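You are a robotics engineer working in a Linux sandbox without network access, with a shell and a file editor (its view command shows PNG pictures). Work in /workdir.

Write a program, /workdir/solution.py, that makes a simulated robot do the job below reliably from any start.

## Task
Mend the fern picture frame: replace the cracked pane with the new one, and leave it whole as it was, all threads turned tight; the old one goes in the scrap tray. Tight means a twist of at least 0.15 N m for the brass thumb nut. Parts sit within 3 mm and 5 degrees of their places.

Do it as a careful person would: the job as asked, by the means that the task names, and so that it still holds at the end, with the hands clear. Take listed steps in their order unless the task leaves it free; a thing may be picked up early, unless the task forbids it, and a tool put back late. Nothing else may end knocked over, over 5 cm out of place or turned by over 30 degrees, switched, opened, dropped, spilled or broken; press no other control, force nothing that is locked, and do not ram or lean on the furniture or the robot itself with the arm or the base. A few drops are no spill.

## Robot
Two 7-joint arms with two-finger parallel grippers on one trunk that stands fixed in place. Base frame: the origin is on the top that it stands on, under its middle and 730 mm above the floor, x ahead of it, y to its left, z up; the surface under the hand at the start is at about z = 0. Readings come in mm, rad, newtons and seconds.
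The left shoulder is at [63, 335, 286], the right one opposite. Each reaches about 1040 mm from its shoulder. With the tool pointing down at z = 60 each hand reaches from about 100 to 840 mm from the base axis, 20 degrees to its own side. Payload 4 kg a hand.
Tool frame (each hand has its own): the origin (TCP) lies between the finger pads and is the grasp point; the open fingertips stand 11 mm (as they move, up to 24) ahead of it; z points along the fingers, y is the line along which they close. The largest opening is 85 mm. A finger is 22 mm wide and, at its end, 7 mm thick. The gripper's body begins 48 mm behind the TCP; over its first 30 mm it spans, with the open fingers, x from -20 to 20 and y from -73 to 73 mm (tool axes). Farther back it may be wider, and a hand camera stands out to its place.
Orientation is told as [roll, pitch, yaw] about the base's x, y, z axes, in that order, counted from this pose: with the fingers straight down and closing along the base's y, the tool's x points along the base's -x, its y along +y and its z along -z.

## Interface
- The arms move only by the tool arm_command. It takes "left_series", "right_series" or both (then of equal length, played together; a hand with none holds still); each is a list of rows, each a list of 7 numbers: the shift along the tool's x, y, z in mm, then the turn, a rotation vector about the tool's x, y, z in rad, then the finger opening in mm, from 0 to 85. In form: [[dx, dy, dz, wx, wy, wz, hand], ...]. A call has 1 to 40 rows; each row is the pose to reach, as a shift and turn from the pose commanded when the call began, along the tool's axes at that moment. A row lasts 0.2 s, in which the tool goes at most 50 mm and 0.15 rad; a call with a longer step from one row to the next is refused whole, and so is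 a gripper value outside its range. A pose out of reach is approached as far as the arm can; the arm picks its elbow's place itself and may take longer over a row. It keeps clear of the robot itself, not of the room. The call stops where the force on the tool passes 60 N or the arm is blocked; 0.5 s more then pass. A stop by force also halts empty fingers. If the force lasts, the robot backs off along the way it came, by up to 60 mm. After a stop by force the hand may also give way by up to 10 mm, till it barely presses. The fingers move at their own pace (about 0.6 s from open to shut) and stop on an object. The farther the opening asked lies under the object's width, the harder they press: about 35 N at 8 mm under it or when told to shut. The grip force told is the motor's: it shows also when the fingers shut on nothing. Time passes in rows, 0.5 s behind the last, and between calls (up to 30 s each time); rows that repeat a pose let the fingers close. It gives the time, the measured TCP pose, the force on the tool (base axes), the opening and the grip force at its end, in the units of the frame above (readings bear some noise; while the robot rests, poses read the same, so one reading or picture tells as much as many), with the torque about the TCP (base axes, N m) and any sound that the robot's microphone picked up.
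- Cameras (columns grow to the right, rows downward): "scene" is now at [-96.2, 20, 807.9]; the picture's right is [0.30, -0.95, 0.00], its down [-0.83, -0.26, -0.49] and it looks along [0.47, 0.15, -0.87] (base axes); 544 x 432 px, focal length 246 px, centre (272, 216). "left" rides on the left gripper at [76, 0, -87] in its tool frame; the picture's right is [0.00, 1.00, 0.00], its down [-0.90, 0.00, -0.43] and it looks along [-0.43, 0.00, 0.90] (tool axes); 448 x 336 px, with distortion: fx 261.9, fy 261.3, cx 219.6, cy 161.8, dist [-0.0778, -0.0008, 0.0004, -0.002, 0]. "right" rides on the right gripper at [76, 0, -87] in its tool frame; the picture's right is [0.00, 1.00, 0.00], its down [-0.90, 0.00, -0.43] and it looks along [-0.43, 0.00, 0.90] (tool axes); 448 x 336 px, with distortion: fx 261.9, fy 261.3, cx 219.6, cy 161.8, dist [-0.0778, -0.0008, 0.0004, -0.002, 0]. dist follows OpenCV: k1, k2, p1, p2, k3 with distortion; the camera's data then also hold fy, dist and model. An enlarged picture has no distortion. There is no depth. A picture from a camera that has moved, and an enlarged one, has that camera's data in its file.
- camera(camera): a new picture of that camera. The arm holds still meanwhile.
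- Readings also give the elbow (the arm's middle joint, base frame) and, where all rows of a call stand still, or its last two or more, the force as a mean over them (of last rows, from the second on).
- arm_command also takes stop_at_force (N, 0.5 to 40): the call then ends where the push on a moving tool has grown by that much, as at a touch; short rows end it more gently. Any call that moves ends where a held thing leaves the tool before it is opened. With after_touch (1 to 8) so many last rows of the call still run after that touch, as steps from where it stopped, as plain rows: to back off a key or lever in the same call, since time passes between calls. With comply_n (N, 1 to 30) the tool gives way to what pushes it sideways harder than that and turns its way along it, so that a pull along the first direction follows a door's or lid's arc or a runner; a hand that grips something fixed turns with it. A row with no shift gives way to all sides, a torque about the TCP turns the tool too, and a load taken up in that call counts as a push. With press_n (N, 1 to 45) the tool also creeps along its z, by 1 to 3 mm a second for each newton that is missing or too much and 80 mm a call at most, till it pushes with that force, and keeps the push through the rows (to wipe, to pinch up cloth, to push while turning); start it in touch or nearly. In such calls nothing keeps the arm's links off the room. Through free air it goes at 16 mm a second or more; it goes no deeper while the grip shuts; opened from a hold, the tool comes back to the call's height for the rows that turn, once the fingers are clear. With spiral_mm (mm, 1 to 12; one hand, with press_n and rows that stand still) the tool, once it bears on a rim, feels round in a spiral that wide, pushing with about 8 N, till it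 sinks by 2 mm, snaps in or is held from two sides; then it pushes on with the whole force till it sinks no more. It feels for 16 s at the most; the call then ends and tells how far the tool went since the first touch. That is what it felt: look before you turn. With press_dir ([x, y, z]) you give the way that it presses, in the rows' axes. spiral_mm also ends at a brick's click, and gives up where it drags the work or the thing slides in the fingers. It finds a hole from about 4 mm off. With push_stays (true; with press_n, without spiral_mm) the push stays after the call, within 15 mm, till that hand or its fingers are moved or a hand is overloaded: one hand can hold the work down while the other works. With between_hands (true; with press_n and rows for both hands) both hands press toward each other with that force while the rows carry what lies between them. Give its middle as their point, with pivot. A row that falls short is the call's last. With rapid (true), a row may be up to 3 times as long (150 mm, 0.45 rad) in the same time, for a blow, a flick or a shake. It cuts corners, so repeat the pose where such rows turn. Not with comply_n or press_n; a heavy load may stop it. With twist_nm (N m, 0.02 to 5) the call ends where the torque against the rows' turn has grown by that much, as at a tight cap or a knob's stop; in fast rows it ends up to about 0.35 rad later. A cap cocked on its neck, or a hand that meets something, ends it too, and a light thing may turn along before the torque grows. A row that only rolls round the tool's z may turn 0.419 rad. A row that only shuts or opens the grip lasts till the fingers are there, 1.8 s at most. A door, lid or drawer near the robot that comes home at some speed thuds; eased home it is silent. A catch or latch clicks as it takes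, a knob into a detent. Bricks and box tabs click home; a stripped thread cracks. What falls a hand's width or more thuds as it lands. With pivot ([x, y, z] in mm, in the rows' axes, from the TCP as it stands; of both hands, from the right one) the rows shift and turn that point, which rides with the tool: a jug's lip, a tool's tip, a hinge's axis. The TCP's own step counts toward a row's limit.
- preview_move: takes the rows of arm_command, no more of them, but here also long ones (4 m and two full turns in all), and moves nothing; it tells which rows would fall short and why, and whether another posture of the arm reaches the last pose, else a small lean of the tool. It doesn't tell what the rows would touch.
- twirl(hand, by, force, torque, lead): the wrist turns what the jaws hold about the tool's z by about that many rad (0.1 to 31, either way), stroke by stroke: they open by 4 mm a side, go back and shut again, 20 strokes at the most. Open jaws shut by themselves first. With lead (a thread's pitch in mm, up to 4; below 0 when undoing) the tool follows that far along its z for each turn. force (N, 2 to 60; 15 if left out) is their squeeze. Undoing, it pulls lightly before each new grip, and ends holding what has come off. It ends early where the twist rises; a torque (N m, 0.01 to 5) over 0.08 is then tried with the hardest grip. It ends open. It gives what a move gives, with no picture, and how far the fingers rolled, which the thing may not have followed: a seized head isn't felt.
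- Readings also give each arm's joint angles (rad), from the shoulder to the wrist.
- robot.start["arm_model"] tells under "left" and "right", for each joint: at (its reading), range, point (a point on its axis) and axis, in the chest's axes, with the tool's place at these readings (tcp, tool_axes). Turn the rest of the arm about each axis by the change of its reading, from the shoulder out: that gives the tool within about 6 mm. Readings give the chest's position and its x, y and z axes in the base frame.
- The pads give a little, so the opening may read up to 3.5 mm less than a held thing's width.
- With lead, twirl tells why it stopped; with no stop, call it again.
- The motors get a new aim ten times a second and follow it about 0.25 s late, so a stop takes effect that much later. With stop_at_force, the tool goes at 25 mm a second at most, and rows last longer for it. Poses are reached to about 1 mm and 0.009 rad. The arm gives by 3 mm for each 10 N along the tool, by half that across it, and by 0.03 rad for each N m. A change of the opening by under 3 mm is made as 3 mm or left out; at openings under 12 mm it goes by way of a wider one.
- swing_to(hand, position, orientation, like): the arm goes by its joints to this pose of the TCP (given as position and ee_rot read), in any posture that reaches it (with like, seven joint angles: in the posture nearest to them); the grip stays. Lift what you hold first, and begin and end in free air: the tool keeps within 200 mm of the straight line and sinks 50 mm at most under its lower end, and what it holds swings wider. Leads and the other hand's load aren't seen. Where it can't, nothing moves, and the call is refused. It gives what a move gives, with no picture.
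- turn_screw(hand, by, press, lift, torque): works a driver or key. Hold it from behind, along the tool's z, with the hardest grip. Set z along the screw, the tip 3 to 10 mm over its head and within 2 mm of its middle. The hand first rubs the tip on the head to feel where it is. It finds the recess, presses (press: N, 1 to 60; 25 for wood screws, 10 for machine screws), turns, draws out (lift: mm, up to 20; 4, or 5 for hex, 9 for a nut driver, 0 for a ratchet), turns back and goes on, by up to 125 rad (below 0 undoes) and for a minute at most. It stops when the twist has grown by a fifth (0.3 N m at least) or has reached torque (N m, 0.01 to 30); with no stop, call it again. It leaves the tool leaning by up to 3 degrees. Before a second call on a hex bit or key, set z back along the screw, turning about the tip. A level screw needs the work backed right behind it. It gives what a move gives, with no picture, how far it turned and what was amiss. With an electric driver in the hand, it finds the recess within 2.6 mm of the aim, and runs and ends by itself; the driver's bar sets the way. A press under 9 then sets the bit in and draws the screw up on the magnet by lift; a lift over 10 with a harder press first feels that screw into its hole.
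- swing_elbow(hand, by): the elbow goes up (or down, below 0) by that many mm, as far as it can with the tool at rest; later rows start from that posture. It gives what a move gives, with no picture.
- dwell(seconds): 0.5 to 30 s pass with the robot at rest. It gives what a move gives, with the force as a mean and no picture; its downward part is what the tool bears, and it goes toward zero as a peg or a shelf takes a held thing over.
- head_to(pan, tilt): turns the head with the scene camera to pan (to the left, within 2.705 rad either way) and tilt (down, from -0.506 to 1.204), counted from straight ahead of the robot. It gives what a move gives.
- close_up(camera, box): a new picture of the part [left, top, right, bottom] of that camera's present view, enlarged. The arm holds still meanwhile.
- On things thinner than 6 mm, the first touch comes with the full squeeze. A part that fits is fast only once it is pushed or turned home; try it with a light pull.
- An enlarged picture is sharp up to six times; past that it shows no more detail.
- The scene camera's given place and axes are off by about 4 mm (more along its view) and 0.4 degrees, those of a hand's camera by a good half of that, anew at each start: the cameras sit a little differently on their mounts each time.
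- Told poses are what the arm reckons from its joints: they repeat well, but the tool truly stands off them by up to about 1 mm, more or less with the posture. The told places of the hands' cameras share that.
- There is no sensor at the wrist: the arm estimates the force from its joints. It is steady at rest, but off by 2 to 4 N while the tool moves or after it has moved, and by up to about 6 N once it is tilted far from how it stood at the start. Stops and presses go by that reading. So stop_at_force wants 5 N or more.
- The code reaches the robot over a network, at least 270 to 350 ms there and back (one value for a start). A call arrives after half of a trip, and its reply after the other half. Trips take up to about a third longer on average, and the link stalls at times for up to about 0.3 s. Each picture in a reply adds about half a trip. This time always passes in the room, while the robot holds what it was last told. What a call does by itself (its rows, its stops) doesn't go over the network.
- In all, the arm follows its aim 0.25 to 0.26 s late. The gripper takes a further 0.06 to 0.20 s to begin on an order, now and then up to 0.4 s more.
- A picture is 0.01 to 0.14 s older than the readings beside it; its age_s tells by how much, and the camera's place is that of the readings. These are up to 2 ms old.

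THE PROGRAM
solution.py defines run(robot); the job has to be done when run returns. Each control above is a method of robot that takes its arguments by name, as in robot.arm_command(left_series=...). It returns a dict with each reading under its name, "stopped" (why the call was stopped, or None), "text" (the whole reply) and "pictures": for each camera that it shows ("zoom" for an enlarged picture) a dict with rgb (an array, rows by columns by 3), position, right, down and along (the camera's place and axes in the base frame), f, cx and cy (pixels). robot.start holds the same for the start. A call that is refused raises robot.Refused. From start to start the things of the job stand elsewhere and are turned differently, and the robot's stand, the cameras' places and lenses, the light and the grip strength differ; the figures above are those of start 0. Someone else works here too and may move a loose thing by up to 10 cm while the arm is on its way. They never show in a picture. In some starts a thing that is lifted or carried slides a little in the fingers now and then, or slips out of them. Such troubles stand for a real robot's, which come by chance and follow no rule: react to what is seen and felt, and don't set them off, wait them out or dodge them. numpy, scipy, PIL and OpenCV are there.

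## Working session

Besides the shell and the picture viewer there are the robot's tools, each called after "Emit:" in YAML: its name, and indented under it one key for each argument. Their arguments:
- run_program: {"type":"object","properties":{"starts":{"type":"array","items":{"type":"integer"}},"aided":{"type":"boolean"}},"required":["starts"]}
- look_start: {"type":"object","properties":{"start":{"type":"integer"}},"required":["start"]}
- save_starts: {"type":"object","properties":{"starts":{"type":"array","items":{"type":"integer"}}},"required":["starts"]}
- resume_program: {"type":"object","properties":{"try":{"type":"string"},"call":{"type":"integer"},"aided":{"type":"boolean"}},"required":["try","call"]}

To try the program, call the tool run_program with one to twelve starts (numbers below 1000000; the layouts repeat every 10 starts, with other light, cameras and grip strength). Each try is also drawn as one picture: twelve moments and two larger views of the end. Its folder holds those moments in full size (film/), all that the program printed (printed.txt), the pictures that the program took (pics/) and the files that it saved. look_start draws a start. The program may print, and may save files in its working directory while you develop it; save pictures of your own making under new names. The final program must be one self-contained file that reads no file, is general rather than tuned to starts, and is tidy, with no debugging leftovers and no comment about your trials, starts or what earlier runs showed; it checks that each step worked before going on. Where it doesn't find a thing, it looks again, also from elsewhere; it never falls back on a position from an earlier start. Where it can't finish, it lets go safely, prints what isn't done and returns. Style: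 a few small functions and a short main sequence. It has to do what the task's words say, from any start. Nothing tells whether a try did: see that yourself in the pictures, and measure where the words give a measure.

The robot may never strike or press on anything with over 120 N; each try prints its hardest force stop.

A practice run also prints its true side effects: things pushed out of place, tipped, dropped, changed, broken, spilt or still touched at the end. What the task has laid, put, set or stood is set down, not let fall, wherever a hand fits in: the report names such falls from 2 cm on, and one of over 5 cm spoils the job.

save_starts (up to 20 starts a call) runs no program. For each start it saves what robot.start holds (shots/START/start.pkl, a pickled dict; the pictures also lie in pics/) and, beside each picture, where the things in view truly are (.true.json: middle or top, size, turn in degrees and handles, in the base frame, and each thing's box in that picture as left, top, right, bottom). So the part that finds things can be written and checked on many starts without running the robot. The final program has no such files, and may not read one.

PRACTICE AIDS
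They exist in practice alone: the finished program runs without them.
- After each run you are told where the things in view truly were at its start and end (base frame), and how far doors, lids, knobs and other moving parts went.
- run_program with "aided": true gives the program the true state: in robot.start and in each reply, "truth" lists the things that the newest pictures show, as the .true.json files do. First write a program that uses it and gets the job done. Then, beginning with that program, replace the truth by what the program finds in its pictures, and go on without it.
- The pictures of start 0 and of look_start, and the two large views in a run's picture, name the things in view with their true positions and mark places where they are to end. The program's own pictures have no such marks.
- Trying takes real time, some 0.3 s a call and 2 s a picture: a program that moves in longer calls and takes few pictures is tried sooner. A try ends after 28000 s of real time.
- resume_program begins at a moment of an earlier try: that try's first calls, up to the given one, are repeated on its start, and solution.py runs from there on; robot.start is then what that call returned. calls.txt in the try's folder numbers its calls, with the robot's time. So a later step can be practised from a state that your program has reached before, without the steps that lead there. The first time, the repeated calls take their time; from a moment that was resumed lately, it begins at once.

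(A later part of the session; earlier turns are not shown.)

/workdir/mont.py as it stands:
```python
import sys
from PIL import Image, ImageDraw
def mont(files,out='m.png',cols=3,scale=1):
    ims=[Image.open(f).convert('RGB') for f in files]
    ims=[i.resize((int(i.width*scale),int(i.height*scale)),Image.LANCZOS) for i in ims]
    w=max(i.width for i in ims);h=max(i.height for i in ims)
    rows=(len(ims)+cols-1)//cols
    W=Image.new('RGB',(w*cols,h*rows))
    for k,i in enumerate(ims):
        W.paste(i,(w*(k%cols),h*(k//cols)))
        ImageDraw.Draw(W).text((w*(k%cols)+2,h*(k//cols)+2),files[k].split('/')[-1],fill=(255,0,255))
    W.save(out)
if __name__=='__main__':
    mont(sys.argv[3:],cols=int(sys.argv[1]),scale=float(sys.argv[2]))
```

```bash
cd /workdir && cat src/d_plan.py src/e_find.py
```

```text
# ---------------------------------------------------------------- planning

# Balls (x, y, z, radius, in the tool's frame) that cover the hand and wrist.
HAND = np.array([(0, s * y, z, r) for s in (1, -1) for y, z, r in ((24, 8, 13), (42, -30, 17), (50, -76, 19))]
                + [(0, 0, -100, 42), (0, 0, -150, 40), (0, 0, -200, 40), (0, 0, -250, 42), (0, 0, -310, 54),
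                   (-38, 0, -112, 22), (70, 0, -102, 26), (50, 22, -168, 32), (50, -22, -168, 32)], float)
COLUMNS = np.array([(60, 330, 64), (60, -330, 64), (0, 0, 60)], float)  # the robot's own: x, y, radius
BORDER = np.vstack([outline(105, 80, 0, 0)[::6, :3], corners(105, 80)])  # of the frame and of its rim
ROOM = 14       # the clearance that is wanted everywhere
NEAR = 120      # the distance for a close look
NUT_GRIP = 27   # the tool's height over the foot of a nut that it holds
STROKE = 4.1    # how far the wrist turns a nut in one go

# How a pane is tilted up from each place, or let down on it: the line that it hinges on (x, z), how far
# it slides away meanwhile, then in degrees the open hand's lean, the pane's least and its greatest tilt.
Scoop = namedtuple("Scoop", "hinge z creep lean low high")
AT_BLOCK = Scoop(70, BLOCK_TOP, 8, 36, -1, 22)
AT_FRAME = Scoop(88, PANE_SEAT, 0, 14, -1, 6.5)
AT_TRAY = Scoop(105, 4, 0, 55, 9, 50)


def box_distance(points, pose, size):
    beyond = np.abs(carry(inv(on_mat(pose)), points)) - size
    return norm(np.maximum(beyond, 0), axis=-1) + np.minimum(beyond.max(-1), 0)


class Bench:
    """The robot, and where the job's things lie. Whatever else hides the mat counts as a tall obstacle."""
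    CELL = 4
    FLOOR = grid((-100, 660), (-600, 900), 0, CELL)

    def __init__(self, robot):
        self.robot = robot
        self.arms = self.left, self.right = Arm(robot, "left", (60, 680)), Arm(robot, "right", (380, -300))
        self.things, self.rim_on = {}, True
        self.free = np.zeros(self.FLOOR.shape[:2], bool)
        self.to_obstacle = np.zeros(self.free.shape)

    def chart(self, picture):
        """Add the mat that a picture shows, and what the known things hide of it."""
        free = ndimage.binary_opening(materials(colours(picture, self.FLOOR))["mat"]).astype(np.uint8)
        eye = picture["position"]
        for name, pose in self.things.items():
            half_x, half_y, height = SIZES[name.split()[0]]
            box = carry(on_mat(pose), np.vstack([corners(half_x + 12, half_y + 12, z) for z in (0, height)]))
            shadow = eye + (box - eye) * eye[2] / (eye[2] - box[:, 2:])
            cells = ((shadow - self.FLOOR[0, 0])[:, 1::-1] / self.CELL).round().astype(np.int32)
            cv2.fillConvexPoly(free, cv2.convexHull(cells), 1)
        self.free |= free > 0
        blocked = ndimage.binary_opening(~self.free, iterations=2)
        self.to_obstacle = self.CELL * ndimage.distance_transform_edt(~blocked)

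    def room(self, points, radius=0.0, **changed):
        """The least clearance of balls at these points. Changed things lie elsewhere, or with None nowhere."""
        cells = ((points - self.FLOOR[0, 0])[:, :2] / self.CELL).T
        gaps = [ndimage.map_coordinates(self.to_obstacle, cells, order=1),
                (norm(points[:, None, :2] - COLUMNS[:, :2], axis=-1) - COLUMNS[:, 2]).min(1)]
        gaps += [box_distance(points, pose, SIZES[name.split()[0]])
                 for name, pose in {**self.things, **changed}.items() if pose is not None]
        return np.min(np.array(gaps) - radius)

    def ease(self, arm, poses, flipped=False, **changed):
        """The least clearance or joint slack of an arm over these poses."""
        balls = np.vstack([carry(pose, HAND[:, :3]) for pose in poses])
        return min(self.room(balls, np.tile(HAND[:, 3], len(poses)), **changed),
                   *(arm.slack(pose, flipped) for pose in poses))


def studs_of(frame):
    return {f"stud {k}": frame @ shift(*stud) for k, stud in enumerate(STUDS)}


def nut_arm(bench, point):
    """The arm that turns a nut at this point most easily: (ease, arm)."""
    twists = np.linspace(-STROKE, STROKE, 7) / 2
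    return best((bench.ease(arm, [arm.above(point, 108, twist) for twist in twists], frame=None), arm)
                for arm in bench.arms)


def from_right(pose):
    """The same thing's pose on the mat, with x pointing to the robot's left."""
    return flat(*pose[:2, 3], yaw_of(pose) % np.pi)


def bed_in(tray):
    """Where the old pane is to lie, with x pointing to the robot's right."""
    return from_right(tray) @ turn("z", np.pi) @ shift(12)


def tilted(place, scoop, degrees):
    return place @ shift(scoop.hinge, 0, scoop.z) @ turn("y", np.radians(degrees)) @ shift(-scoop.hinge)


def scoop_path(place, scoop, grip, count=8):
    """Tool poses from beside a pane, by way of one finger under its edge, to holding it tilted."""
    poses = []
    for rest in np.linspace(1, 0, count):
        edge = tilted(place, scoop, scoop.high + rest * (scoop.low - scoop.high)) @ shift(-105)
        poses.append(edge @ turn("y", np.radians(rest * (scoop.lean - scoop.low))) @ shift(105, 0, 28 * rest)
                     @ grip @ shift(z=scoop.creep + 5 * rest ** 2))
    beside = shift(*-8 * place[:3, 0]) @ poses[0]
    return [beside @ shift(z=-36), beside, *poses]


def turned_over(grip):
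    """The same grip, for the pane upside down."""
    return shift(z=4) @ turn("x", np.pi) @ grip


def edge_grips():
    """The tool's poses, in a pane's frame, that pinch its short edge; the squarest first."""
    for slant, along, camera in product((0, 10, -10, 20, -20, 30, -30), (0, 15, -15), (1, -1)):
        yield (shift(-80, along, 2) @ turn("z", np.radians(slant)) @ shift(-24)
               @ turn("y", np.pi / 2) @ turn("z", camera * np.pi / 2))


def way_to_tray(frame, tray, grip):
    """Tool poses that swing the old pane down under the hand, and on till it leans in the tray."""
    return [raised(tilted(frame, AT_FRAME, AT_FRAME.high), 150) @ grip,
            *(raised(tilted(bed_in(tray), AT_TRAY, tilt), z) @ turned_over(grip) for tilt, z in ((90, 135), (70, 60)))]


def way_to_frame(frame, pane, grip):
    return [raised(tilted(pane, AT_BLOCK, AT_BLOCK.high), 65) @ grip,
            raised(tilted(frame, AT_FRAME, AT_BLOCK.high), 60) @ grip]


def pane_grip(bench, frame, old, enough):
    """A grip and wrist posture with enough room to take the old pane to the tray or to fetch the new one."""
    arm, tray, pane, frame = bench.right, bench.things["tray"], from_right(bench.things["pane"]), from_right(frame)
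    bare = dict(frame=None, tray=None, pane=None, base=frame, **studs_of(frame))
    for grip, flipped in product(edge_grips(), (False, True)):
        if bench.ease(arm, scoop_path(frame, AT_FRAME, grip, 2), flipped, frame=None, tray=None) < enough:
            continue
        if old:
            way, end = way_to_tray(frame, tray, grip), scoop_path(bed_in(tray), AT_TRAY, turned_over(grip), 3)
        else:
            way, end = way_to_frame(frame, pane, grip), scoop_path(pane, AT_BLOCK, grip, 3)
        if (bench.ease(arm, end, flipped, **bare) >= enough
                and all(arm.slack(pose, flipped) >= enough for pose in way + line(*way[:2], 6))):
            return grip, flipped
    return None


def can_work(bench, frame, enough):
    """Whether the frame can slide to this pose and be mended there."""
    return (bench.room(carry(frame, BORDER), frame=None) >= enough
            and all(nut_arm(bench, point)[0] >= enough for point in carry(frame, STUDS))
            and all(pane_grip(bench, frame, old, enough) for old in (True, False)))


def work_place(bench):
    """The nearest pose of the frame at which the hands have room for every step."""
    frame = bench.things["frame"]
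    changes = sorted(product(range(-150, 151, 15), range(-150, 151, 15), range(-40, 41, 10)),
                     key=lambda change: norm(np.multiply(change, (1, 1, 1.5))))
    for enough, (x, y, degrees) in product((ROOM, ROOM / 2, 0), changes):
        pose = shift(x, y) @ frame @ turn("z", np.radians(degrees))
        if can_work(bench, pose, enough):
            return pose
    raise Unfinished("there is no room to work on the frame")


def bar_grip(bench, start, end, **changed):
    """The easiest hold on a bar to take the rim from one pose to another: (ease, arm, grip)."""
    options = []
    for arm, (x, y), yaw in product(bench.arms[::-1], ((0, 66), (0, -66), (91, 0), (-91, 0)), (0, np.pi)):
        grip = flat(x, y, yaw + (np.pi / 2 if x else 0), 26) @ DOWN
        way = [at_height(pose @ grip, arm.CLEAR) for pose in line(start, end, 4)]
        ease = min(bench.ease(arm, [start @ grip, *way], frame=None, rim=None),
                   bench.ease(arm, [end @ grip], frame=None, rim=None, **changed))
        options.append((min(ease, ROOM if x else 2 * ROOM), arm, grip))
    return best(options)


def spots_around(point, step):
    spots = grid((60, 600), (-500, 800), 0, step).reshape(-1, 3)
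    return spots[np.argsort(norm(spots - point, axis=1))]


def rim_place(bench):
    """The nearest pose on the free mat to which a hand can take the rim."""
    frame = bench.things["frame"]
    for enough, spot, turned in product((ROOM, 5), spots_around(frame[:3, 3], 15), sorted(range(-5, 7), key=abs)):
        place = flat(*spot[:2], yaw_of(frame) + turned * np.pi / 12)
        if (bench.room(carry(place, BORDER), rim=None) >= enough
                and all(bench.room(carry(raised(pose, 130), BORDER)) >= enough for pose in line(frame, place, 4))
                and bar_grip(bench, raised(frame, RIM_SEAT), place, glass=frame, **studs_of(frame))[0] >= enough):
            return place
    raise Unfinished("there is no room to lay the rim down")


def nut_hold(bench, arm, point, **changed):
    """The easiest pose in which this arm holds a nut on the mat: (ease, pose)."""
    return best((min(bench.ease(arm, [arm.above(point, z, twist) for z in (NUT_GRIP, arm.CLEAR)], **changed), 2 * ROOM),
                 arm.above(point, NUT_GRIP, twist)) for twist in (0, 0.8, -0.8, 1.6, -1.6, 2.4, -2.4))


def nut_place(bench, arm, near):
    """The nearest point on the free mat at which this arm can stand a nut."""
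    for enough, point in product((ROOM, 5), spots_around(near, 10)):
        if bench.room(point[None], 26) >= enough and nut_hold(bench, arm, point)[0] >= enough:
            return point
    raise Unfinished("there is no room to stand a nut")


# ---------------------------------------------------------------- finding things

# What a thing is known by: a rectangle or ring of a material (height, outer and inner half size,
# how much more of it nearby counts against it), and edges that lie at some height.
Look = namedtuple("Look", "patch edges z")
LOOKS = {"frame": Look(("oak", 80, (105, 80), (76, 51)), RIM_EDGES, RIM_SEAT),
         "base": Look(("paper", 42, (98, 73)), PAPER_EDGES, 0),
         "rim": Look(("oak", 9, (105, 80), (76, 51)), RIM_EDGES, 0),
         "pane": Look(("felt", BLOCK_TOP, (70, 45), (0, 0), 2.5), PANE_EDGES, BLOCK_TOP),
         "tray": Look(("grey", 15, (135, 110)), TRAY_EDGES, 0)}


def look_of(bench, name):
    return LOOKS["base" if name == "frame" and not bench.rim_on else name]


def recognise(picture, look, expected):
    """A thing's pose in a picture, where it is expected or elsewhere; None if it doesn't show."""
    patch, edges, z = look
    share, pose = fit(picture, edges, at_height(expected, z))
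    if share < 0.85:
        share, pose = best([(share, pose), fit(picture, edges, raised(spot(picture, *patch)[1], z))])
    if share < 0.65:
        return None
    return on_mat(pose) @ turn("z", 0 if pose[:3, 0] @ expected[:3, 0] > 0 else np.pi)


def overview(bench, *names, ruled_out=()):
    """Rough poses of things, from the head with both arms aside."""
    for arm in bench.arms:
        arm.stand_by()
    for pan, tilt in ((0.25, 1.15), (0.6, 1.0), (-0.1, 1.0)):
        bench.robot.head_to(pan=pan, tilt=tilt)
        picture = bench.robot.camera(camera="scene")["pictures"]["scene"]
        for pose in ruled_out:
            black_out(picture, carry(pose, corners(80, 60, 50)))
        found = {name: spot(picture, *look_of(bench, name).patch) for name in names}
        if all(score > 0.5 for score, _ in found.values()):
            bench.things.update({name: pose for name, (_, pose) in found.items()})
            return picture
    raise Unfinished(f"can't find all of these: {', '.join(names)}")


def view(bench, arm, point, distance, twist=0.0, shown=None):
    """Bring an open hand over a point, with the other arm aside, and take a picture."""
    (bench.left if arm is bench.right else bench.right).stand_by()
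    arm.come_out(point)
    arm.travel(arm.viewing(point, distance, twist), opening=None if arm.loaded else 85)
    return arm.look(shown)


def find(bench, arm, name, point=(0, 0, 0), distance=220, twist=0.0):
    """A thing's pose, seen from over one of its points. Follows the thing if it has been moved."""
    (half_x, half_y, _), look = SIZES[name], look_of(bench, name)
    tried = []
    for farther in (0, 80) * 4:
        expected = raised(bench.things[name], look.z)
        shown = carry(expected, corners(half_x + 20 + farther, half_y + 20 + farther, 10))
        pose = recognise(view(bench, arm, carry(expected, point), distance + farther, twist, shown), look, expected)
        if pose is not None:
            bench.things[name] = pose
            if apart(pose, expected) < 25:
                return pose
        elif farther:
            overview(bench, name, ruled_out=tried)
            tried.append(bench.things[name])
    raise Unfinished(f"can't make out the {name}")


def find_nut(bench, arm, k):
    """The pose for holding a nut that stands on the mat. Looks farther around if it isn't in its place."""
    name = f"nut {k}"
    others = [pose[:3, 3] for other, pose in bench.things.items() if other.startswith("nut") and other != name]
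    for distance, reach in ((NEAR, 30), (280, 150), (NEAR, 30), (380, 300), (NEAR, 30)):
        point = bench.things[name][:3, 3]
        twist = arm.twist(nut_hold(bench, arm, point, **{name: None})[1])
        picture = view(bench, arm, point, distance, twist, point + corners(reach, reach))
        seen = [spot for spot in nuts_seen(picture, point, reach) if all(norm(spot - other) > 15 for other in others)]
        if seen:
            bench.things[name] = shift(*seen[0])
            if distance == NEAR:
                return arm.above(seen[0], NUT_GRIP, twist)
    raise Unfinished("can't find a nut")


def still_there(picture, look, pose):
    share, seen = fit(picture, look.edges, raised(pose, look.z), 6, IN_PLANE)
    return share > 0.4 and apart(seen, pose) < 4


def seated(picture, edges, seat):
    """Whether a picture shows a plate lying level at its seat."""
    share, seen = search(picture, edges, seat, 0, ANY_WAY)
    return share > 0.55 and norm((seen - seat)[:3, 3]) < 3 and tilt_between(seen, seat) < 2.5


def calibrate(bench, arm):
    """Learn how far the hand camera sits off its told place, from two opposite views of the rim."""
    rim = raised(find(bench, arm, "frame"), RIM_SEAT)
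    slopes, seen = [], []
    for twist in (np.pi / 2, -np.pi / 2):
        _, pose = fit(view(bench, arm, rim[:3, 3], NEAR, twist), RIM_EDGES, rim)
        slopes.append(np.hstack([arm.pose[:3, :3], np.eye(3, 2)]))
        seen.append(pose[:3, 3] - rim[:3, 3])
    arm.lens_error = np.linalg.lstsq(np.vstack(slopes), np.hstack(seen), rcond=None)[0][:3]


def survey(bench):
    """Find the frame, the new pane and the tray, and chart the free mat."""
    for arm in bench.arms:
        arm.swing(arm.rest)
    picture = overview(bench, "frame", "pane", "tray")
    rough = bench.things["frame"]
    find(bench, bench.left, "pane")
    from_left = bench.left.look()
    find(bench, bench.right, "tray", distance=290)
    calibrate(bench, bench.right)
    picture["position"] = picture["position"] + (bench.things["frame"] - rough)[:3, 3]
    bench.chart(picture)
    bench.chart(from_left)
```

```bash
cd /workdir && cat src/f_steps.py
```

```text
# ---------------------------------------------------------------- handling

@contextmanager
def carrying(bench, arm, name, grip):
    """If the thing slips out meanwhile, skip the rest and note where to look for it."""
    try:
        yield
    except Dropped:
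        bench.things[name] = on_mat(arm.pose @ inv(grip))


def lower_on_studs(arm, watcher, edges, grip, seat):
    """Line a held plate's holes up with the studs by sight and let it down. Tells the grip as seen, or None."""
    def seen():
        expected = arm.pose @ inv(grip)
        picture = watcher.look(carry(expected, corners(125, 100)))
        options = [search(picture, edges, expected, 10, ANY_WAY)]
        if watcher is arm:  # the hand's own camera shows a small tilt too poorly to go by
            share, pose = search(picture, edges, expected, 0, IN_PLANE)
            options.append((share + 0.08, pose))
        return best(options)

    hover = raised(seat, 30)
    for tolerance in np.linspace(0.8, 2, 12):
        share, pose = seen()
        if share < 0.55:
            break
        held, lined_up = inv(pose) @ arm.pose, hover @ inv(pose) @ arm.aim
        if (norm((carry(pose, STUDS) - carry(hover, STUDS)) * (1, 1, 0.3), axis=1).max() < tolerance
                and arm.rise(-17, stride=2, stop_at_force=10) and tilt_between(seen()[1], seat) < 1.5
                and (arm.rise(-13, stride=2, stop_at_force=10) or (arm.pose - seat @ held)[2, 3] < 1.5)):
            return held
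        arm.move(lined_up, stride=3)
    return None


# ---------------------------------------------------------------- the rim

def find_bar(bench, arm, name, grip):
    """The pose of the rim or of the whole frame, seen from over a hold on one of its bars."""
    return find(bench, arm, name, grip[:3, 3] * (0.6, 0.6, 0), NEAR, arm.twist(bench.things[name] @ grip))


def grip_bar(bench, arm, name, grip):
    hold = raised(find_bar(bench, arm, name, grip), LOOKS[name].z) @ grip
    arm.move(raised(hold, 30), opening=44)
    if arm.move(hold, stride=5, stop_at_force=12) and abs(arm.grip(18) - 28) < 3:
        return True
    arm.grip(44)
    return False


def rim_grip(bench):
    frame = bench.things["frame"]
    return bar_grip(bench, raised(frame, RIM_SEAT), bench.things["rim"], glass=frame, **studs_of(frame))[1:]


def slide_frame(bench, goal):
    """Slide the whole frame over the mat."""
    def there():
        return norm(carry(bench.things["frame"], STUDS) - carry(goal, STUDS), axis=1).max() < 7

    if not there():
        _, arm, grip = bar_grip(bench, raised(bench.things["frame"], RIM_SEAT), raised(goal, RIM_SEAT))
        if not grip_bar(bench, arm, "frame", grip):
            return False
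        start = bench.things["frame"]
        lag = turn("z", np.clip(3 * yaw_of(inv(start) @ goal), -0.06, 0.06))  # the wrist gives by so much
        arm.move(*(raised(pose, RIM_SEAT) @ grip for pose in line(start, goal @ lag, 4)), stride=7)
        arm.catch_up()
        arm.grip(44)
        bench.things["frame"] = goal
        find_bar(bench, arm, "frame", grip)
    return there()


def lay_rim_down(bench, arm, grip):
    hold = bench.things["rim"] @ grip
    arm.travel(raised(hold, 15), stride=20)
    arm.move(hold, stride=4)
    arm.grip(44)


def take_off_rim(bench):
    arm, grip = rim_grip(bench)
    if not grip_bar(bench, arm, "frame", grip):
        return False
    if not arm.rise(30, stride=4, stop_at_force=15):
        arm.let_go()
        return False
    bench.rim_on = False
    with carrying(bench, arm, "rim", grip):
        lay_rim_down(bench, arm, grip)
    find_bar(bench, arm, "rim", grip)
    return True


def put_on_rim(bench):
    arm, grip = rim_grip(bench)
    seat = raised(find_bar(bench, arm, "frame", grip), RIM_SEAT)
    if not grip_bar(bench, arm, "rim", grip):
        return False
    with carrying(bench, arm, "rim", grip):
        arm.travel(raised(seat, 35) @ grip, stride=20)
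        if lower_on_studs(arm, arm, RIM_EDGES, grip, seat) is None:
            lay_rim_down(bench, arm, grip)
    arm.grip(44)
    bench.rim_on = seated(view(bench, arm, seat[:3, 3], NEAR, arm.twist(seat @ grip)), RIM_EDGES, seat)
    if bench.rim_on:
        del bench.things["rim"]
    return bench.rim_on


# ---------------------------------------------------------------- the nuts

def roll_rows(by, z_start, z_end, opening):
    return [[0, 0, z, 0, 0, roll, opening] for z, roll in np.linspace((z_start, 0), (z_end, by), 11)]


def over_stud(bench, arm, k, z, twist):
    """The hand's pose over a stud, from a close look at the frame."""
    return arm.above(carry(find(bench, arm, "frame", STUDS[k], NEAR, twist), STUDS[k]), z, twist)


def thread_holds(arm, by, pull):
    """Turn the held nut and then pull at it by some mm; tells whether it stays on its stud."""
    lead = PITCH * by / (2 * np.pi)
    arm.play(roll_rows(by, 0, lead, 14) + [[0, 0, lead - pull, 0, 0, by, 14]] * 3)
    return 3.3 * (arm.aim - arm.pose)[2, 3] - arm.read("ft_force")[2] > 8


def unscrew(bench, arm, k):
    """Turn a nut off its stud stroke by stroke; tells whether the hand has it."""
    hold = over_stud(bench, arm, k, NUT_SEAT + NUT_GRIP, -STROKE / 2)
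    arm.move(raised(hold, 25), opening=36)
    if arm.move(hold, stride=5, stop_at_force=12):
        for _ in range(20):
            if not thread_holds(arm, -STROKE, 4):
                return arm.rise(20, stride=4, stop_at_force=8) and arm.loaded
            arm.play([[0, 0, 4, 0, 0, 0, 14]] + roll_rows(STROKE, 4, 4, 32))
    return False


def start_thread(bench, arm, k):
    """Set the held nut on its stud, feeling for the tip if need be, and turn it till the thread holds it."""
    for feel in (False, True):
        arm.move(over_stud(bench, arm, k, STUD_TIP + NUT_GRIP + 8, STROKE / 2))
        if not arm.rise(-11, stride=1.5, stop_at_force=9) or feel:
            arm.follow([arm.aim] * 3, 14, press_n=8, spiral_mm=3)
        if thread_holds(arm, STROKE, 6):
            arm.rise(-5)
            arm.grip(34)
            arm.move(at_height(arm.pose, STUD_TIP + NUT_GRIP - 1))
            return True
    return False


def tighten(arm):
    """Turn a started nut down till it is tight. Fingers that slip first are asked for less, though enough."""
    tight = any(arm.twirl(by, torque) for by, torque in ((15, 0.25), (15, 0.25), (8, 0.25), (4, 0.2), (4, 0.17)))
    return tight and arm.pose[2, 3] < NUT_SEAT + NUT_GRIP + 3


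def pick_up_nut(bench, arm, k):
    hold = find_nut(bench, arm, k)
    arm.move(raised(hold, 20), opening=36)
    return arm.move(hold, stride=5, stop_at_force=12) and abs(arm.grip(14) - 22.5) < 2


def stand_nut(bench, arm, k):
    """Stand the held nut on the free mat; tells whether it is seen there."""
    bench.things.pop(f"nut {k}", None)
    place = nut_place(bench, arm, arm.aim[:3, 3] * (1, 1, 0))
    hold = nut_hold(bench, arm, place)[1]
    arm.travel(raised(hold, 12), stride=30)
    arm.move(hold, stride=4)
    arm.grip(36)
    bench.things[f"nut {k}"] = shift(*place)
    return apart(find_nut(bench, arm, k), hold) < 10


def take_off_nut(bench, arm, k):
    get_hold = pick_up_nut if f"nut {k}" in bench.things else unscrew
    with carrying(bench, arm, f"nut {k}", DOWN):
        if get_hold(bench, arm, k):
            return stand_nut(bench, arm, k)
        arm.let_go()
    return False


def put_on_nut(bench, arm, k):
    with carrying(bench, arm, f"nut {k}", DOWN):
        if not pick_up_nut(bench, arm, k):
            arm.let_go()
        elif not start_thread(bench, arm, k):
            stand_nut(bench, arm, k)
        elif not tighten(arm):
            raise Unfinished("a nut does not get tight on its seat")
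        else:
            del bench.things[f"nut {k}"]
            return True
    return False


# ---------------------------------------------------------------- the panes

SCOOP_OPENINGS = np.linspace(60, 14, 8)


def choose_pane_grip(bench, old):
    for enough in (ROOM, 9, 4, 0, -5):
        choice = pane_grip(bench, bench.things["frame"], old, enough)
        if choice:
            return choice
    raise Unfinished("there is no room to grip the pane")


def leave_pane(arm):
    arm.move(at_height(arm.aim, 300))
    arm.swing(arm.rest)


def let_down(arm, path):
    """Open the fingers, lower the pane's edge on the lower one and draw that out."""
    arm.move(path[-1], stride=3)
    arm.grip(SCOOP_OPENINGS[-1])
    arm.follow(path[:1:-1], SCOOP_OPENINGS[::-1])
    arm.move(*path[1::-1], stride=4)
    leave_pane(arm)


def scoop_up(arm, look, place, scoop, grip, flipped):
    """Slip a finger under a pane's edge, tilt the pane up on it and pinch it."""
    path = scoop_path(place, scoop, grip)
    arm.move(at_height(arm.aim, 300))
    arm.swing(at_height(path[0], 300), flipped)
    arm.move(raised(path[0], 40), opening=SCOOP_OPENINGS[0])
    if still_there(arm.look(), look, place):
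        if arm.move(*path[:3], stride=5, stop_at_force=15):
            arm.follow(path[2:], SCOOP_OPENINGS)
            if 2 < arm.grip(0) < 6:
                return True
        arm.move(path[1], stride=4, opening=SCOOP_OPENINGS[0])
    leave_pane(arm)
    return False


def scrap_old_pane(bench):
    arm = bench.right
    tray, frame = find(bench, arm, "tray", distance=290), from_right(find(bench, arm, "frame", distance=260))
    grip, flipped = choose_pane_grip(bench, True)
    if not scoop_up(arm, LOOKS["base"], frame, AT_FRAME, grip, flipped):
        return False
    if not (arm.rise(45, stride=3, stop_at_force=15) and arm.loaded):
        let_down(arm, scoop_path(frame, AT_FRAME, grip))
        return False
    path = scoop_path(bed_in(tray), AT_TRAY, turned_over(grip))
    if not arm.move(*way_to_tray(frame, tray, grip), raised(path[-1], 15), stride=20):
        raise Unfinished("the cracked pane did not get to the tray")
    let_down(arm, path)
    tray = find(bench, arm, "tray", distance=290)
    if search(arm.look(carry(tray, corners(150, 125))), PANE_EDGES, raised(tray, AT_TRAY.z), 20, IN_PLANE)[0] < 0.65:
        raise Unfinished("the cracked pane does not lie in the tray")
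    return True


def put_on_new_pane(bench):
    arm, watcher = bench.right, bench.left
    pane, frame = from_right(find(bench, watcher, "pane")), from_right(bench.things["frame"])
    watcher.stand_by()
    grip, flipped = choose_pane_grip(bench, False)
    if not scoop_up(arm, LOOKS["pane"], pane, AT_BLOCK, grip, flipped):
        return False
    arm.move(*way_to_frame(frame, pane, grip), raised(tilted(frame, AT_FRAME, AT_FRAME.high), 40) @ grip, stride=15)
    watcher.come_out(frame[:3, 3])
    watcher.travel(min((frame @ turn("z", yaw) @ shift(10, 0, 325) @ DOWN for yaw in (0, np.pi)),
                       key=lambda pose: abs(watcher.twist(pose))))
    frame = recognise(watcher.look(carry(frame, corners(125, 100, 42))), LOOKS["base"], frame)
    if frame is not None:
        grip = lower_on_studs(arm, watcher, PANE_EDGES, grip, tilted(frame, AT_FRAME, AT_FRAME.high))
    if frame is None or grip is None:
        raise Unfinished("the new pane does not go on the studs")
    watcher.stand_by()
    let_down(arm, scoop_path(frame, AT_FRAME, grip))
    frame = find(bench, arm, "frame")
    if not seated(arm.look(carry(frame, corners(125, 100, PANE_SEAT))), PANE_EDGES, raised(frame, PANE_SEAT)):
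        raise Unfinished("the new pane does not sit on the studs")
    return True


# ---------------------------------------------------------------- the job

def plan(bench):
    """The job's steps, each with its name and its arguments. A step tells whether it worked."""
    home, place = bench.things["frame"], work_place(bench)
    nuts = [(nut_arm(bench, point)[1], k) for k, point in enumerate(carry(place, STUDS))]
    return [("make room", make_room, place),
            *((f"take nut {k + 1} off", take_off_nut, arm, k) for arm, k in nuts),
            ("take the rim off", take_off_rim),
            ("lay the cracked pane in the scrap tray", scrap_old_pane),
            ("put the new pane on", put_on_new_pane),
            ("put the rim on", put_on_rim),
            *((f"turn nut {k + 1} on tight", put_on_nut, arm, k) for arm, k in nuts),
            ("slide the frame back", slide_frame, home)]


def make_room(bench, place):
    """Bring the frame to its work place, and keep a place free for the rim."""
    if not slide_frame(bench, place):
        return False
    calibrate(bench, bench.left)
    bench.things["rim"] = rim_place(bench)
    return True


def insist(bench, step, arguments):
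    for _ in range(5):
        with suppress(Dropped):
            if step(bench, *arguments):
                return
    raise Unfinished("a step failed five times")


def run(robot):
    bench, to_do = Bench(robot), [("the whole job",)]
    try:
        survey(bench)
        to_do = plan(bench)
        while to_do:
            _, step, *arguments = to_do[0]
            insist(bench, step, arguments)
            del to_do[0]
        for arm in bench.arms:
            arm.stand_by()
    except (Unfinished, robot.Refused) as reason:
        for arm in bench.arms:
            with suppress(Unfinished, robot.Refused):
                arm.let_go()
        print(f"Stopped: {reason}. Not done: {'; '.join(name for name, *_ in to_do) or 'parking the arms'}.")
```

```bash
cd /workdir && cat src/b_vision.py; cat dev/m3.py; cat lq lg; cat dev/build.py; cat mc.py
```

```text
# ---------------------------------------------------------------- seeing

def project(picture, points):
    rays = np.asarray(points, float) - picture["position"]
    scale = picture["f"] / np.maximum(rays @ picture["along"], 1.0)
    return np.stack([picture["cx"] + scale * (rays @ picture["right"]),
                     picture["cy"] + scale * (rays @ picture["down"])], -1)


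def colours(picture, points):
    """The colours (0 to 1) at a grid of points; black outside the picture."""
    pixels = (project(picture, points) - 0.5).astype(np.float32)
    return cv2.remap(picture["rgb"].astype(np.float32) / 255, pixels, None, cv2.INTER_LINEAR)


def black_out(picture, points):
    """Hide the convex shape that these points span."""
    hull = cv2.convexHull(project(picture, points).astype(np.int32))
    picture["rgb"] = cv2.fillConvexPoly(picture["rgb"].copy(), hull, 0)


def materials(rgb):
    hue, saturation, value = cv2.split(cv2.cvtColor(rgb, cv2.COLOR_RGB2HSV))
    mat = (hue > 90) & (hue < 175) & (saturation > 0.13)
    return {"mat": mat,
            "oak": (hue > 22) & (hue < 50) & (saturation > 0.33) & (value > 0.3),
            "felt": ((hue < 14) | (hue > 340)) & (saturation > 0.25),
            "paper": (saturation < 0.25) & (value > 0.7),
            "grey": ~mat & (saturation < 0.22) & (value > 0.08) & (value < 0.7)}


def grid(x_range, y_range, z, cell):
    x, y = np.meshgrid(np.arange(*x_range, cell), np.arange(*y_range, cell), indexing="ij")
    return np.stack([x, y, np.full(x.shape, z)], -1).astype(float)


def spot(picture, material, z, outer, inner=(0, 0), spill=1, cell=4):
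    """Rough pose of a rectangle (or ring) of a material with mat around it, and how well it fits."""
    points = grid((-100, 660), (-600, 900), z, cell)
    seen = materials(colours(picture, points))
    inside, around = seen[material].astype(np.float32), seen["mat"].astype(np.float32)
    patch = grid((-48 * cell, 49 * cell), (-48 * cell, 49 * cell), 0, cell)
    fits = []
    for yaw in np.radians(np.arange(0, 180, 3)):
        local = np.abs(carry(turn("z", -yaw), patch)[..., :2])
        beyond = (local - outer).max(-1)
        body = (beyond < 0) & ((local - inner).max(-1) >= 0)
        border = (beyond < 20) & ~body
        score = (cv2.filter2D(inside, -1, body / body.sum() - spill * border / border.sum())
                 + 0.3 * cv2.filter2D(around, -1, border / border.sum()))
        fits.append((score.max(), flat(*points.reshape(-1, 3)[score.argmax(), :2], yaw)))
    return max(fits, key=lambda fit: fit[0])


def outline(half_x, half_y, z, trim):
    """Points along a rectangle, trim short of its corners, each with its outward normal."""
    return np.array(
        [(t, s * half_y, z, 0, s, 0) for s in (1, -1) for t in np.arange(trim - half_x, half_x - trim, 3)]
        + [(s * half_x, t, z, s, 0, 0) for s in (1, -1) for t in np.arange(trim - half_y, half_y - trim, 3)],
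        float)


def fading(level):
    return -5 * ndimage.gaussian_filter1d(level, 2, order=1)


def ridge(level):
    return -25 * ndimage.gaussian_filter1d(level - level.mean(), 2, order=2)


# Per thing: its edges, the depth of the wall under them, and what marks an edge in a row of colours.
RIM_EDGES = (np.vstack([outline(105, 80, 12, 28), outline(77, 52, 12, 8) * (1, 1, 1, -1, -1, 1)]), 12,
             lambda rgb: fading(rgb @ (2, -1, -1)))
TRAY_EDGES = (outline(130, 105, 30, 25), 30, lambda rgb: fading(rgb @ (2, -4, 2) / (rgb.sum(-1) + 0.1)))
PAPER_EDGES = (outline(98, 73, 41.6, 22), 0, lambda rgb: fading(rgb[..., 2]))
PANE_EDGES = (outline(104.6, 79.6, 3.8, 6), 0, lambda rgb: ridge(rgb.mean(-1)))

IN_PLANE, LEVEL, ANY_WAY = (0, 1, 5), (0, 1, 2, 5), range(6)  # the axes along which a fit may move a pose


def edge_offsets(picture, model, pose, width):
    """How far each edge point lies off its edge in the picture, how clear that is, and whether in view."""
    edges, wall, response = model
    points, normals = edges[:, None, :3], edges[:, None, 3:]
    facing = np.sum((carry(inv(pose), picture["position"]) - points) * normals, -1, keepdims=True) > 0
    across = points + np.linspace(-width, width, 41)[:, None] * normals
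    strength, visible = 0, True
    for level in (across, across - facing * (0, 0, wall)):
        rgb = np.mean([colours(picture, carry(pose, level + t * np.cross(normals, (0, 0, 1))))
                       for t in (-1, 0, 1)], 0)
        strength = strength + ndimage.zoom(response(rgb), (1, 5)) / 2
        visible = visible & (rgb.sum(-1).min(1) > 0)
    return np.linspace(-width, width, strength.shape[1])[strength.argmax(1)], strength.max(1), visible


def fit(picture, model, pose, reach=12.0, free=LEVEL):
    """Move a pose along its free axes till the model's edges lie on the picture's: (share that do, pose)."""
    points, normals, free = model[0][:, :3], model[0][:, 3:], list(free)
    pixel = max(norm(pose[:3, 3] - picture["position"]) / picture["f"], 0.4)
    for width in np.maximum((reach, reach / 2, 0, 0), 6 * pixel):
        found, strength, visible = edge_offsets(picture, model, pose, width)
        clear = visible & (strength > 0.07)
        planes = np.cross(np.cross(normals, (0, 0, 1)), points - carry(inv(pose), picture["position"]))
        planes /= np.sum(planes * normals, 1)[:, None]
        slopes = np.hstack([planes, np.cross(points, planes) / 100])[:, free]
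        step, miss = np.zeros(6), found
        for scale in np.geomspace(width, width / 8, 10):
            weighted = slopes.T * clear / (1 + (miss / scale) ** 2) ** 2
            step[free] = np.linalg.solve(weighted @ slopes + 1e-3 * np.eye(len(free)), weighted @ found)
            miss = found - slopes @ step[free]
        pose = pose @ from_step(step / (1, 1, 1, 100, 100, 100))
    return np.sum(clear & (np.abs(miss) < 1.2 * pixel)) / max(visible.sum(), len(points) / 4), pose


def search(picture, model, pose, spread, free):
    """The best fit from starting poses that lie up to spread to each side of this one."""
    offsets = np.arange(-spread, spread + 1, 10)
    _, pose = best(fit(picture, model, pose @ shift(x, y), 7, free) for x, y in product(offsets, offsets))
    return fit(picture, model, pose, 4, free)


def nuts_seen(picture, around, reach):
    """The middles of the brass discs that stand on the mat within reach of a point, nearest first."""
    cell = min(reach / 150, 1.0)
    points = grid((-reach, reach), (-reach, reach), 14.5, cell) + (*around[:2], 0)
    red, green, blue = cv2.split(colours(picture, points))
    labels, count = ndimage.label(ndimage.binary_opening((red > 0.95 * green) & (red > 0.2)))
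    found = []
    for label, box in enumerate(ndimage.find_objects(labels), 1):
        blob = points[box][labels[box] == label]
        middle = blob.mean(0)
        if 280 < len(blob) * cell ** 2 < 560 and norm(blob - middle, axis=1).max() < 15:
            found.append(middle * (1, 1, 0))
    return sorted(found, key=lambda middle: norm(middle - around))
for n in ("fit","search","spot","work_place","rim_place","choose_pane_grip","nuts_seen","start_thread","still_there","seated"): traced(n)
def stepped(name):
    f=globals()[name]
    def g(bench,*a):
        k=[x for x in a if isinstance(x,int)]
        checkpoint(bench,f"{bench.robot.n}"); log("=== step",name,*k)
        try: r=f(bench,*a)
        except Exception as e: log("=== RAISED",name,repr(e)); print("raised",name,repr(e)); log(traceback.format_exc()); raise
        if r is False or (r is not None and not r): log("=== FAILED",name,*k); print("retry",name,*k)
        return r
    globals()[name]=g
for n in ("make_room","take_off_nut","take_off_rim","scrap_old_pane","put_on_new_pane","put_on_rim","put_on_nut","slide_frame"): stepped(n)
_run=run
def run(robot):
    try: _run(Spy(robot))
    except Exception as e: log(traceback.format_exc()); print(repr(e))
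#!/bin/bash
# lq run from to : compact log between call numbers
awk -v a=$2 -v b=$3 '/^[0-9]+ /{n=$1} n>=a&&n<=b' runs/${1/_/_*}/log.txt | grep -v "^[0-9]* close_up\|^  File\|^    [a-z~]\|^     *[~^]\|checkpoint\|^Traceback\|^$" | sed -E "s/ \[ ?-?[0-9]\.[0-9]? +-?[0-9]\.[0-9]? +-?[0-9]\.[0-9]? +-?[0-9]\.[0-9]? [^]]*\]/${J:+&}/; s/; the commanded pose.*//; s/arm_c //; s/stop_at_force/sf/; s/ +/ /g; s/brass thumb //" | cut -c1-${4:-170}
#!/bin/bash
# lg run [from-pattern] [width]
sed -n "/${2:-.}/,\$p" runs/${1/_/_*}/log.txt | grep -v "^[0-9]* close_up\|^  File\|^    [a-z~ ]" | cut -c1-${3:-190}
"""build.py main [statefile]: solution.py = src + debug + main"""
import sys,glob
s=''.join(open(f).read() for f in sorted(glob.glob('/workdir/src/*.py')))
if len(sys.argv)>1:
    s+=open('/workdir/dev/dbg.py').read()+'STATE = %r\n'%(open(sys.argv[2]).read() if len(sys.argv)>2 else '')+open(sys.argv[1]).read()
open('/workdir/solution.py','w').write(s); compile(s,'solution.py','exec')
# mc.py cols scale run:call,call ...
import sys,subprocess
exec(open('/workdir/dev/tools.py').read())
F=[]
for a in sys.argv[3:]:
    r,c=a.split(':'); p=pics(glob.glob('runs/'+r.replace('_','_*'))[0]); F+=[p[int(k)] for k in c.split(',')]
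subprocess.run(['python','mont.py',*sys.argv[1:3],*F])
```

```bash
cd /workdir && for s in 20 27 28 30 31 32 33 34 35 36 37 39; do echo "#### $s"; grep -E "^===|SLIP|Stopped" runs/015_start$s/printed.txt | cut -c1-90 | tr '\n' ';' | cut -c1-1500; echo; done
```

```text
#### 20
SLIP at call 159;Stopped: the right arm did not get through. Not done: take nut 4 off; take the rim off; la;

#### 27
Stopped: a nut does not get tight on its seat. Not done: turn nut 1 on tight; turn nut 2 o;

#### 28
Stopped: the right arm did not get through. Not done: take nut 1 off; take nut 2 off; take;

#### 30
Stopped: a step failed five times. Not done: put the new pane on; put the rim on; turn nut;

#### 31
Stopped: a step failed five times. Not done: make room; take nut 1 off; take nut 2 off; ta;

#### 32
Stopped: the left arm did not get through. Not done: turn nut 3 on tight; turn nut 4 on ti;

#### 33
Stopped: it found no way there; nothing moved. Not done: put the new pane on; put the rim ;

#### 34
Stopped: the new pane does not sit on the studs. Not done: put the new pane on; put the ri;

#### 35
Stopped: a nut does not get tight on its seat. Not done: turn nut 4 on tight; slide the fr;

#### 36
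SLIP at call 259;Stopped: a nut does not get tight on its seat. Not done: turn nut 1 on tight; turn nut 2 o;

#### 37
Stopped: the right arm did not get through. Not done: take nut 4 off; take the rim off; la;

#### 39
Stopped: a nut does not get tight on its seat. Not done: turn nut 1 on tight; turn nut 2 o;
```

```bash
cd /workdir && for s in 27 35 36 39; do echo "#### $s"; grep -E "twirl|^T nut|^T brass" runs/015_start$s/log.txt | tail -n 12 | cut -c1-330; done
```

```text
#### 27
313 twirl l 0 by=15 force=25 torque=0.25 lead=1.0 t 976.8 [267.6,432.4,116.6] [0.1,0.1,-0.9] [0.01,-0.22,-0.08] 34.0 0.1 [-1.4  1.1 -1.8  2.4  1.1  1.4  3. ]  ['fingers rolled: 14.992', 'strokes: 6']
314 twirl l 0 by=15 force=25 torque=0.25 lead=1.0 t 1048.1 [267.4,432.5,116.0] [0.5,-0.7,-0.7] [0.06,-0.03,-0.03] 34.0 0.0 [-1.5  0.9 -1.6  2.4  1.   1.1  2.5]  ['fingers rolled: 14.992', 'strokes: 6']
315 twirl l 0 by=8 force=25 torque=0.25 lead=1.0 t 1075.2 [266.9,432.7,115.9] [0.3,-0.6,0.2] [0.01,-0.05,-0.06] 33.6 0.0 [-1.5  0.8 -1.6  2.4  1.   1.1  2.2] the twist at the wrist rose to the torque asked for ['fingers rolled: 3.176', 'strokes: 3', 'stopped: the twist at the wrist rose to the torque asked for']
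#### 35
293 twirl r 0 by=15 force=25 torque=0.25 lead=1.0 t 912.3 [230.4,279.0,114.4] [0.7,-0.9,1.4] [0.17,-0.13,0.17] 33.9 0.0 [ 1.5  1.   0.6  1.  -0.5  1.3 -3. ]  ['fingers rolled: 13.788', 'strokes: 5']
294 twirl r 0 by=15 force=25 torque=0.25 lead=1.0 t 983.0 [230.0,278.8,112.9] [0.8,-0.5,-1.0] [0.01,-0.09,0.3] 33.9 0.2 [ 1.4  0.9  0.3  1.  -0.3  1.2 -2.4]  ['fingers rolled: 14.992', 'strokes: 6']
295 twirl r 0 by=8 force=25 torque=0.25 lead=1.0 t 1021.1 [230.0,278.7,112.8] [0.6,0.6,0.2] [-0.17,-0.01,0.18] 33.9 0.1 [ 1.2  1.  -0.2  1.   0.1  1.2 -0.3] the twist at the wrist rose to the torque asked for ['fingers rolled: 4.904', 'strokes: 4', 'stopped: the twist at the wrist rose to the torque asked for']
314 twirl l 0 by=15 force=25 torque=0.25 lead=1.0 t 1121.5 [354.3,283.5,114.2] [1.0,-0.1,0.2] [0.09,0.12,0.04] 33.9 0.2 [-0.8  1.  -1.6  2.2  1.1  1.2  3.1]  ['fingers rolled: 14.835', 'strokes: 6']
315 twirl l 0 by=15 force=25 torque=0.25 lead=1.0 t 1181.0 [354.4,284.2,112.9] [1.3,-0.7,-1.3] [0.15,0.11,-0.14] 33.9 0.1 [-0.8  1.  -1.6  2.2  1.1  1.3  3.1]  ['fingers rolled: 12.566', 'strokes: 5']
316 twirl l 0 by=8 force=25 torque=0.25 lead=1.0 t 1229.8 [354.3,284.5,112.4] [1.3,0.2,0.7] [0.17,0.16,-0.06] 33.1 0.2 [-0.6  0.5 -0.9  2.2  0.6  0.7  0.8] the twist at the wrist rose to the torque asked for ['fingers rolled: 6.475', 'strokes: 5', 'stopped: the twist at the wrist rose to the torque asked for']
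335 twirl r 0 by=15 force=25 torque=0.25 lead=1.0 t 1333.5 [362.0,107.9,115.5] [0.0,-0.2,1.1] [-0.11,-0.2,-0.01] 33.9 0.0 [ 1.4  0.8  0.8  1.5 -0.6  1.1 -3. ]  ['fingers rolled: 13.963', 'strokes: 5']
336 twirl r 0 by=15 force=25 torque=0.25 lead=1.0 t 1404.2 [361.5,107.5,113.2] [-1.2,-0.4,-0.1] [0.11,-0.14,0.02] 33.1 0.0 [ 1.3  0.7  0.5  1.5 -0.4  1.  -2.4]  ['fingers rolled: 14.992', 'strokes: 6']
337 twirl r 0 by=8 force=25 torque=0.25 lead=1.0 t 1442.0 [361.5,107.2,112.3] [0.7,1.5,1.8] [-0.27,-0.06,0.33] 33.5 0.1 [ 0.9  0.7 -0.2  1.5  0.1  0.9 -0.4] the twist at the wrist rose to the torque asked for ['fingers rolled: 4.52', 'strokes: 4', 'stopped: the twist at the wrist rose to the torque asked for']
353 twirl r 0 by=15 force=25 torque=0.25 lead=1.0 t 1539.8 [233.6,102.8,115.3] [-0.6,1.7,2.0] [-0.12,-0.22,0.1] 33.9 0.1 [ 1.3  0.6  0.2  1.7 -0.1  0.9 -1.2]  ['fingers rolled: 14.992', 'strokes: 6']
354 twirl r 0 by=15 force=25 torque=0.25 lead=1.0 t 1601.3 [233.7,102.1,114.0] [-0.3,2.1,1.1] [-0.29,-0.08,0.13] 33.9 0.0 [ 1.6  0.7  0.7  1.7 -0.5  0.9 -3. ]  ['fingers rolled: 14.661', 'strokes: 6']
355 twirl r 0 by=8 force=25 torque=0.25 lead=1.0 t 1638.7 [234.2,102.4,114.1] [-1.9,0.0,1.0] [-0.13,-0.33,0.08] 33.5 0.1 [ 1.1  0.6 -0.2  1.7  0.1  0.9 -0.5] the twist at the wrist rose to the torque asked for ['fingers rolled: 3.822', 'strokes: 4', 'stopped: the twist at the wrist rose to the torque asked for']
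#### 36
310 twirl r 0 by=15 force=25 torque=0.25 lead=1.0 t 950.4 [144.3,94.8,115.6] [0.7,-1.1,0.3] [0.03,0.09,0.07] 34.0 0.1 [ 1.5  0.5  0.1  1.8 -0.1  0.8 -1.3]  ['fingers rolled: 14.992', 'strokes: 6']
311 twirl r 0 by=15 force=25 torque=0.25 lead=1.0 t 1012.1 [144.7,94.7,114.5] [0.2,1.2,0.6] [-0.27,0.02,0.03] 34.0 0.0 [ 1.7  0.6  0.6  1.8 -0.4  0.8 -2.9]  ['fingers rolled: 14.486', 'strokes: 6']
312 twirl r 0 by=8 force=25 torque=0.25 lead=1.0 t 1062.1 [145.0,94.9,113.8] [-0.2,-0.8,-0.8] [0.0,0.05,-0.07] 33.3 0.0 [ 1.3  0.5 -0.1  1.8  0.   0.8 -1.1] the twist at the wrist rose to the torque asked for ['fingers rolled: 5.76', 'strokes: 5', 'stopped: the twist at the wrist rose to the torque asked for']
#### 39
304 twirl r 0 by=15 force=25 torque=0.25 lead=1.0 t 961.2 [169.4,84.6,115.6] [0.8,1.1,-1.0] [0.0,0.08,-0.11] 34.1 0.2 [ 1.5  0.5  0.2  1.8 -0.1  0.8 -1.6]  ['fingers rolled: 12.217', 'strokes: 5']
305 twirl r 0 by=15 force=25 torque=0.25 lead=1.0 t 1022.7 [170.7,84.9,114.6] [-0.7,0.4,-2.3] [0.32,-0.17,0.12] 34.1 0.1 [ 1.7  0.6  0.6  1.9 -0.4  0.8 -3. ]  ['fingers rolled: 14.312', 'strokes: 6']
306 twirl r 0 by=8 force=25 torque=0.25 lead=1.0 t 1073.7 [170.2,84.4,113.3] [0.0,-0.1,-0.2] [0.08,-0.08,0.1] 33.2 0.0 [ 1.1  0.5 -0.2  1.8  0.1  0.8 -0.7] the twist at the wrist rose to the torque asked for ['fingers rolled: 7.453', 'strokes: 5', 'stopped: the twist at the wrist rose to the torque asked for']
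```

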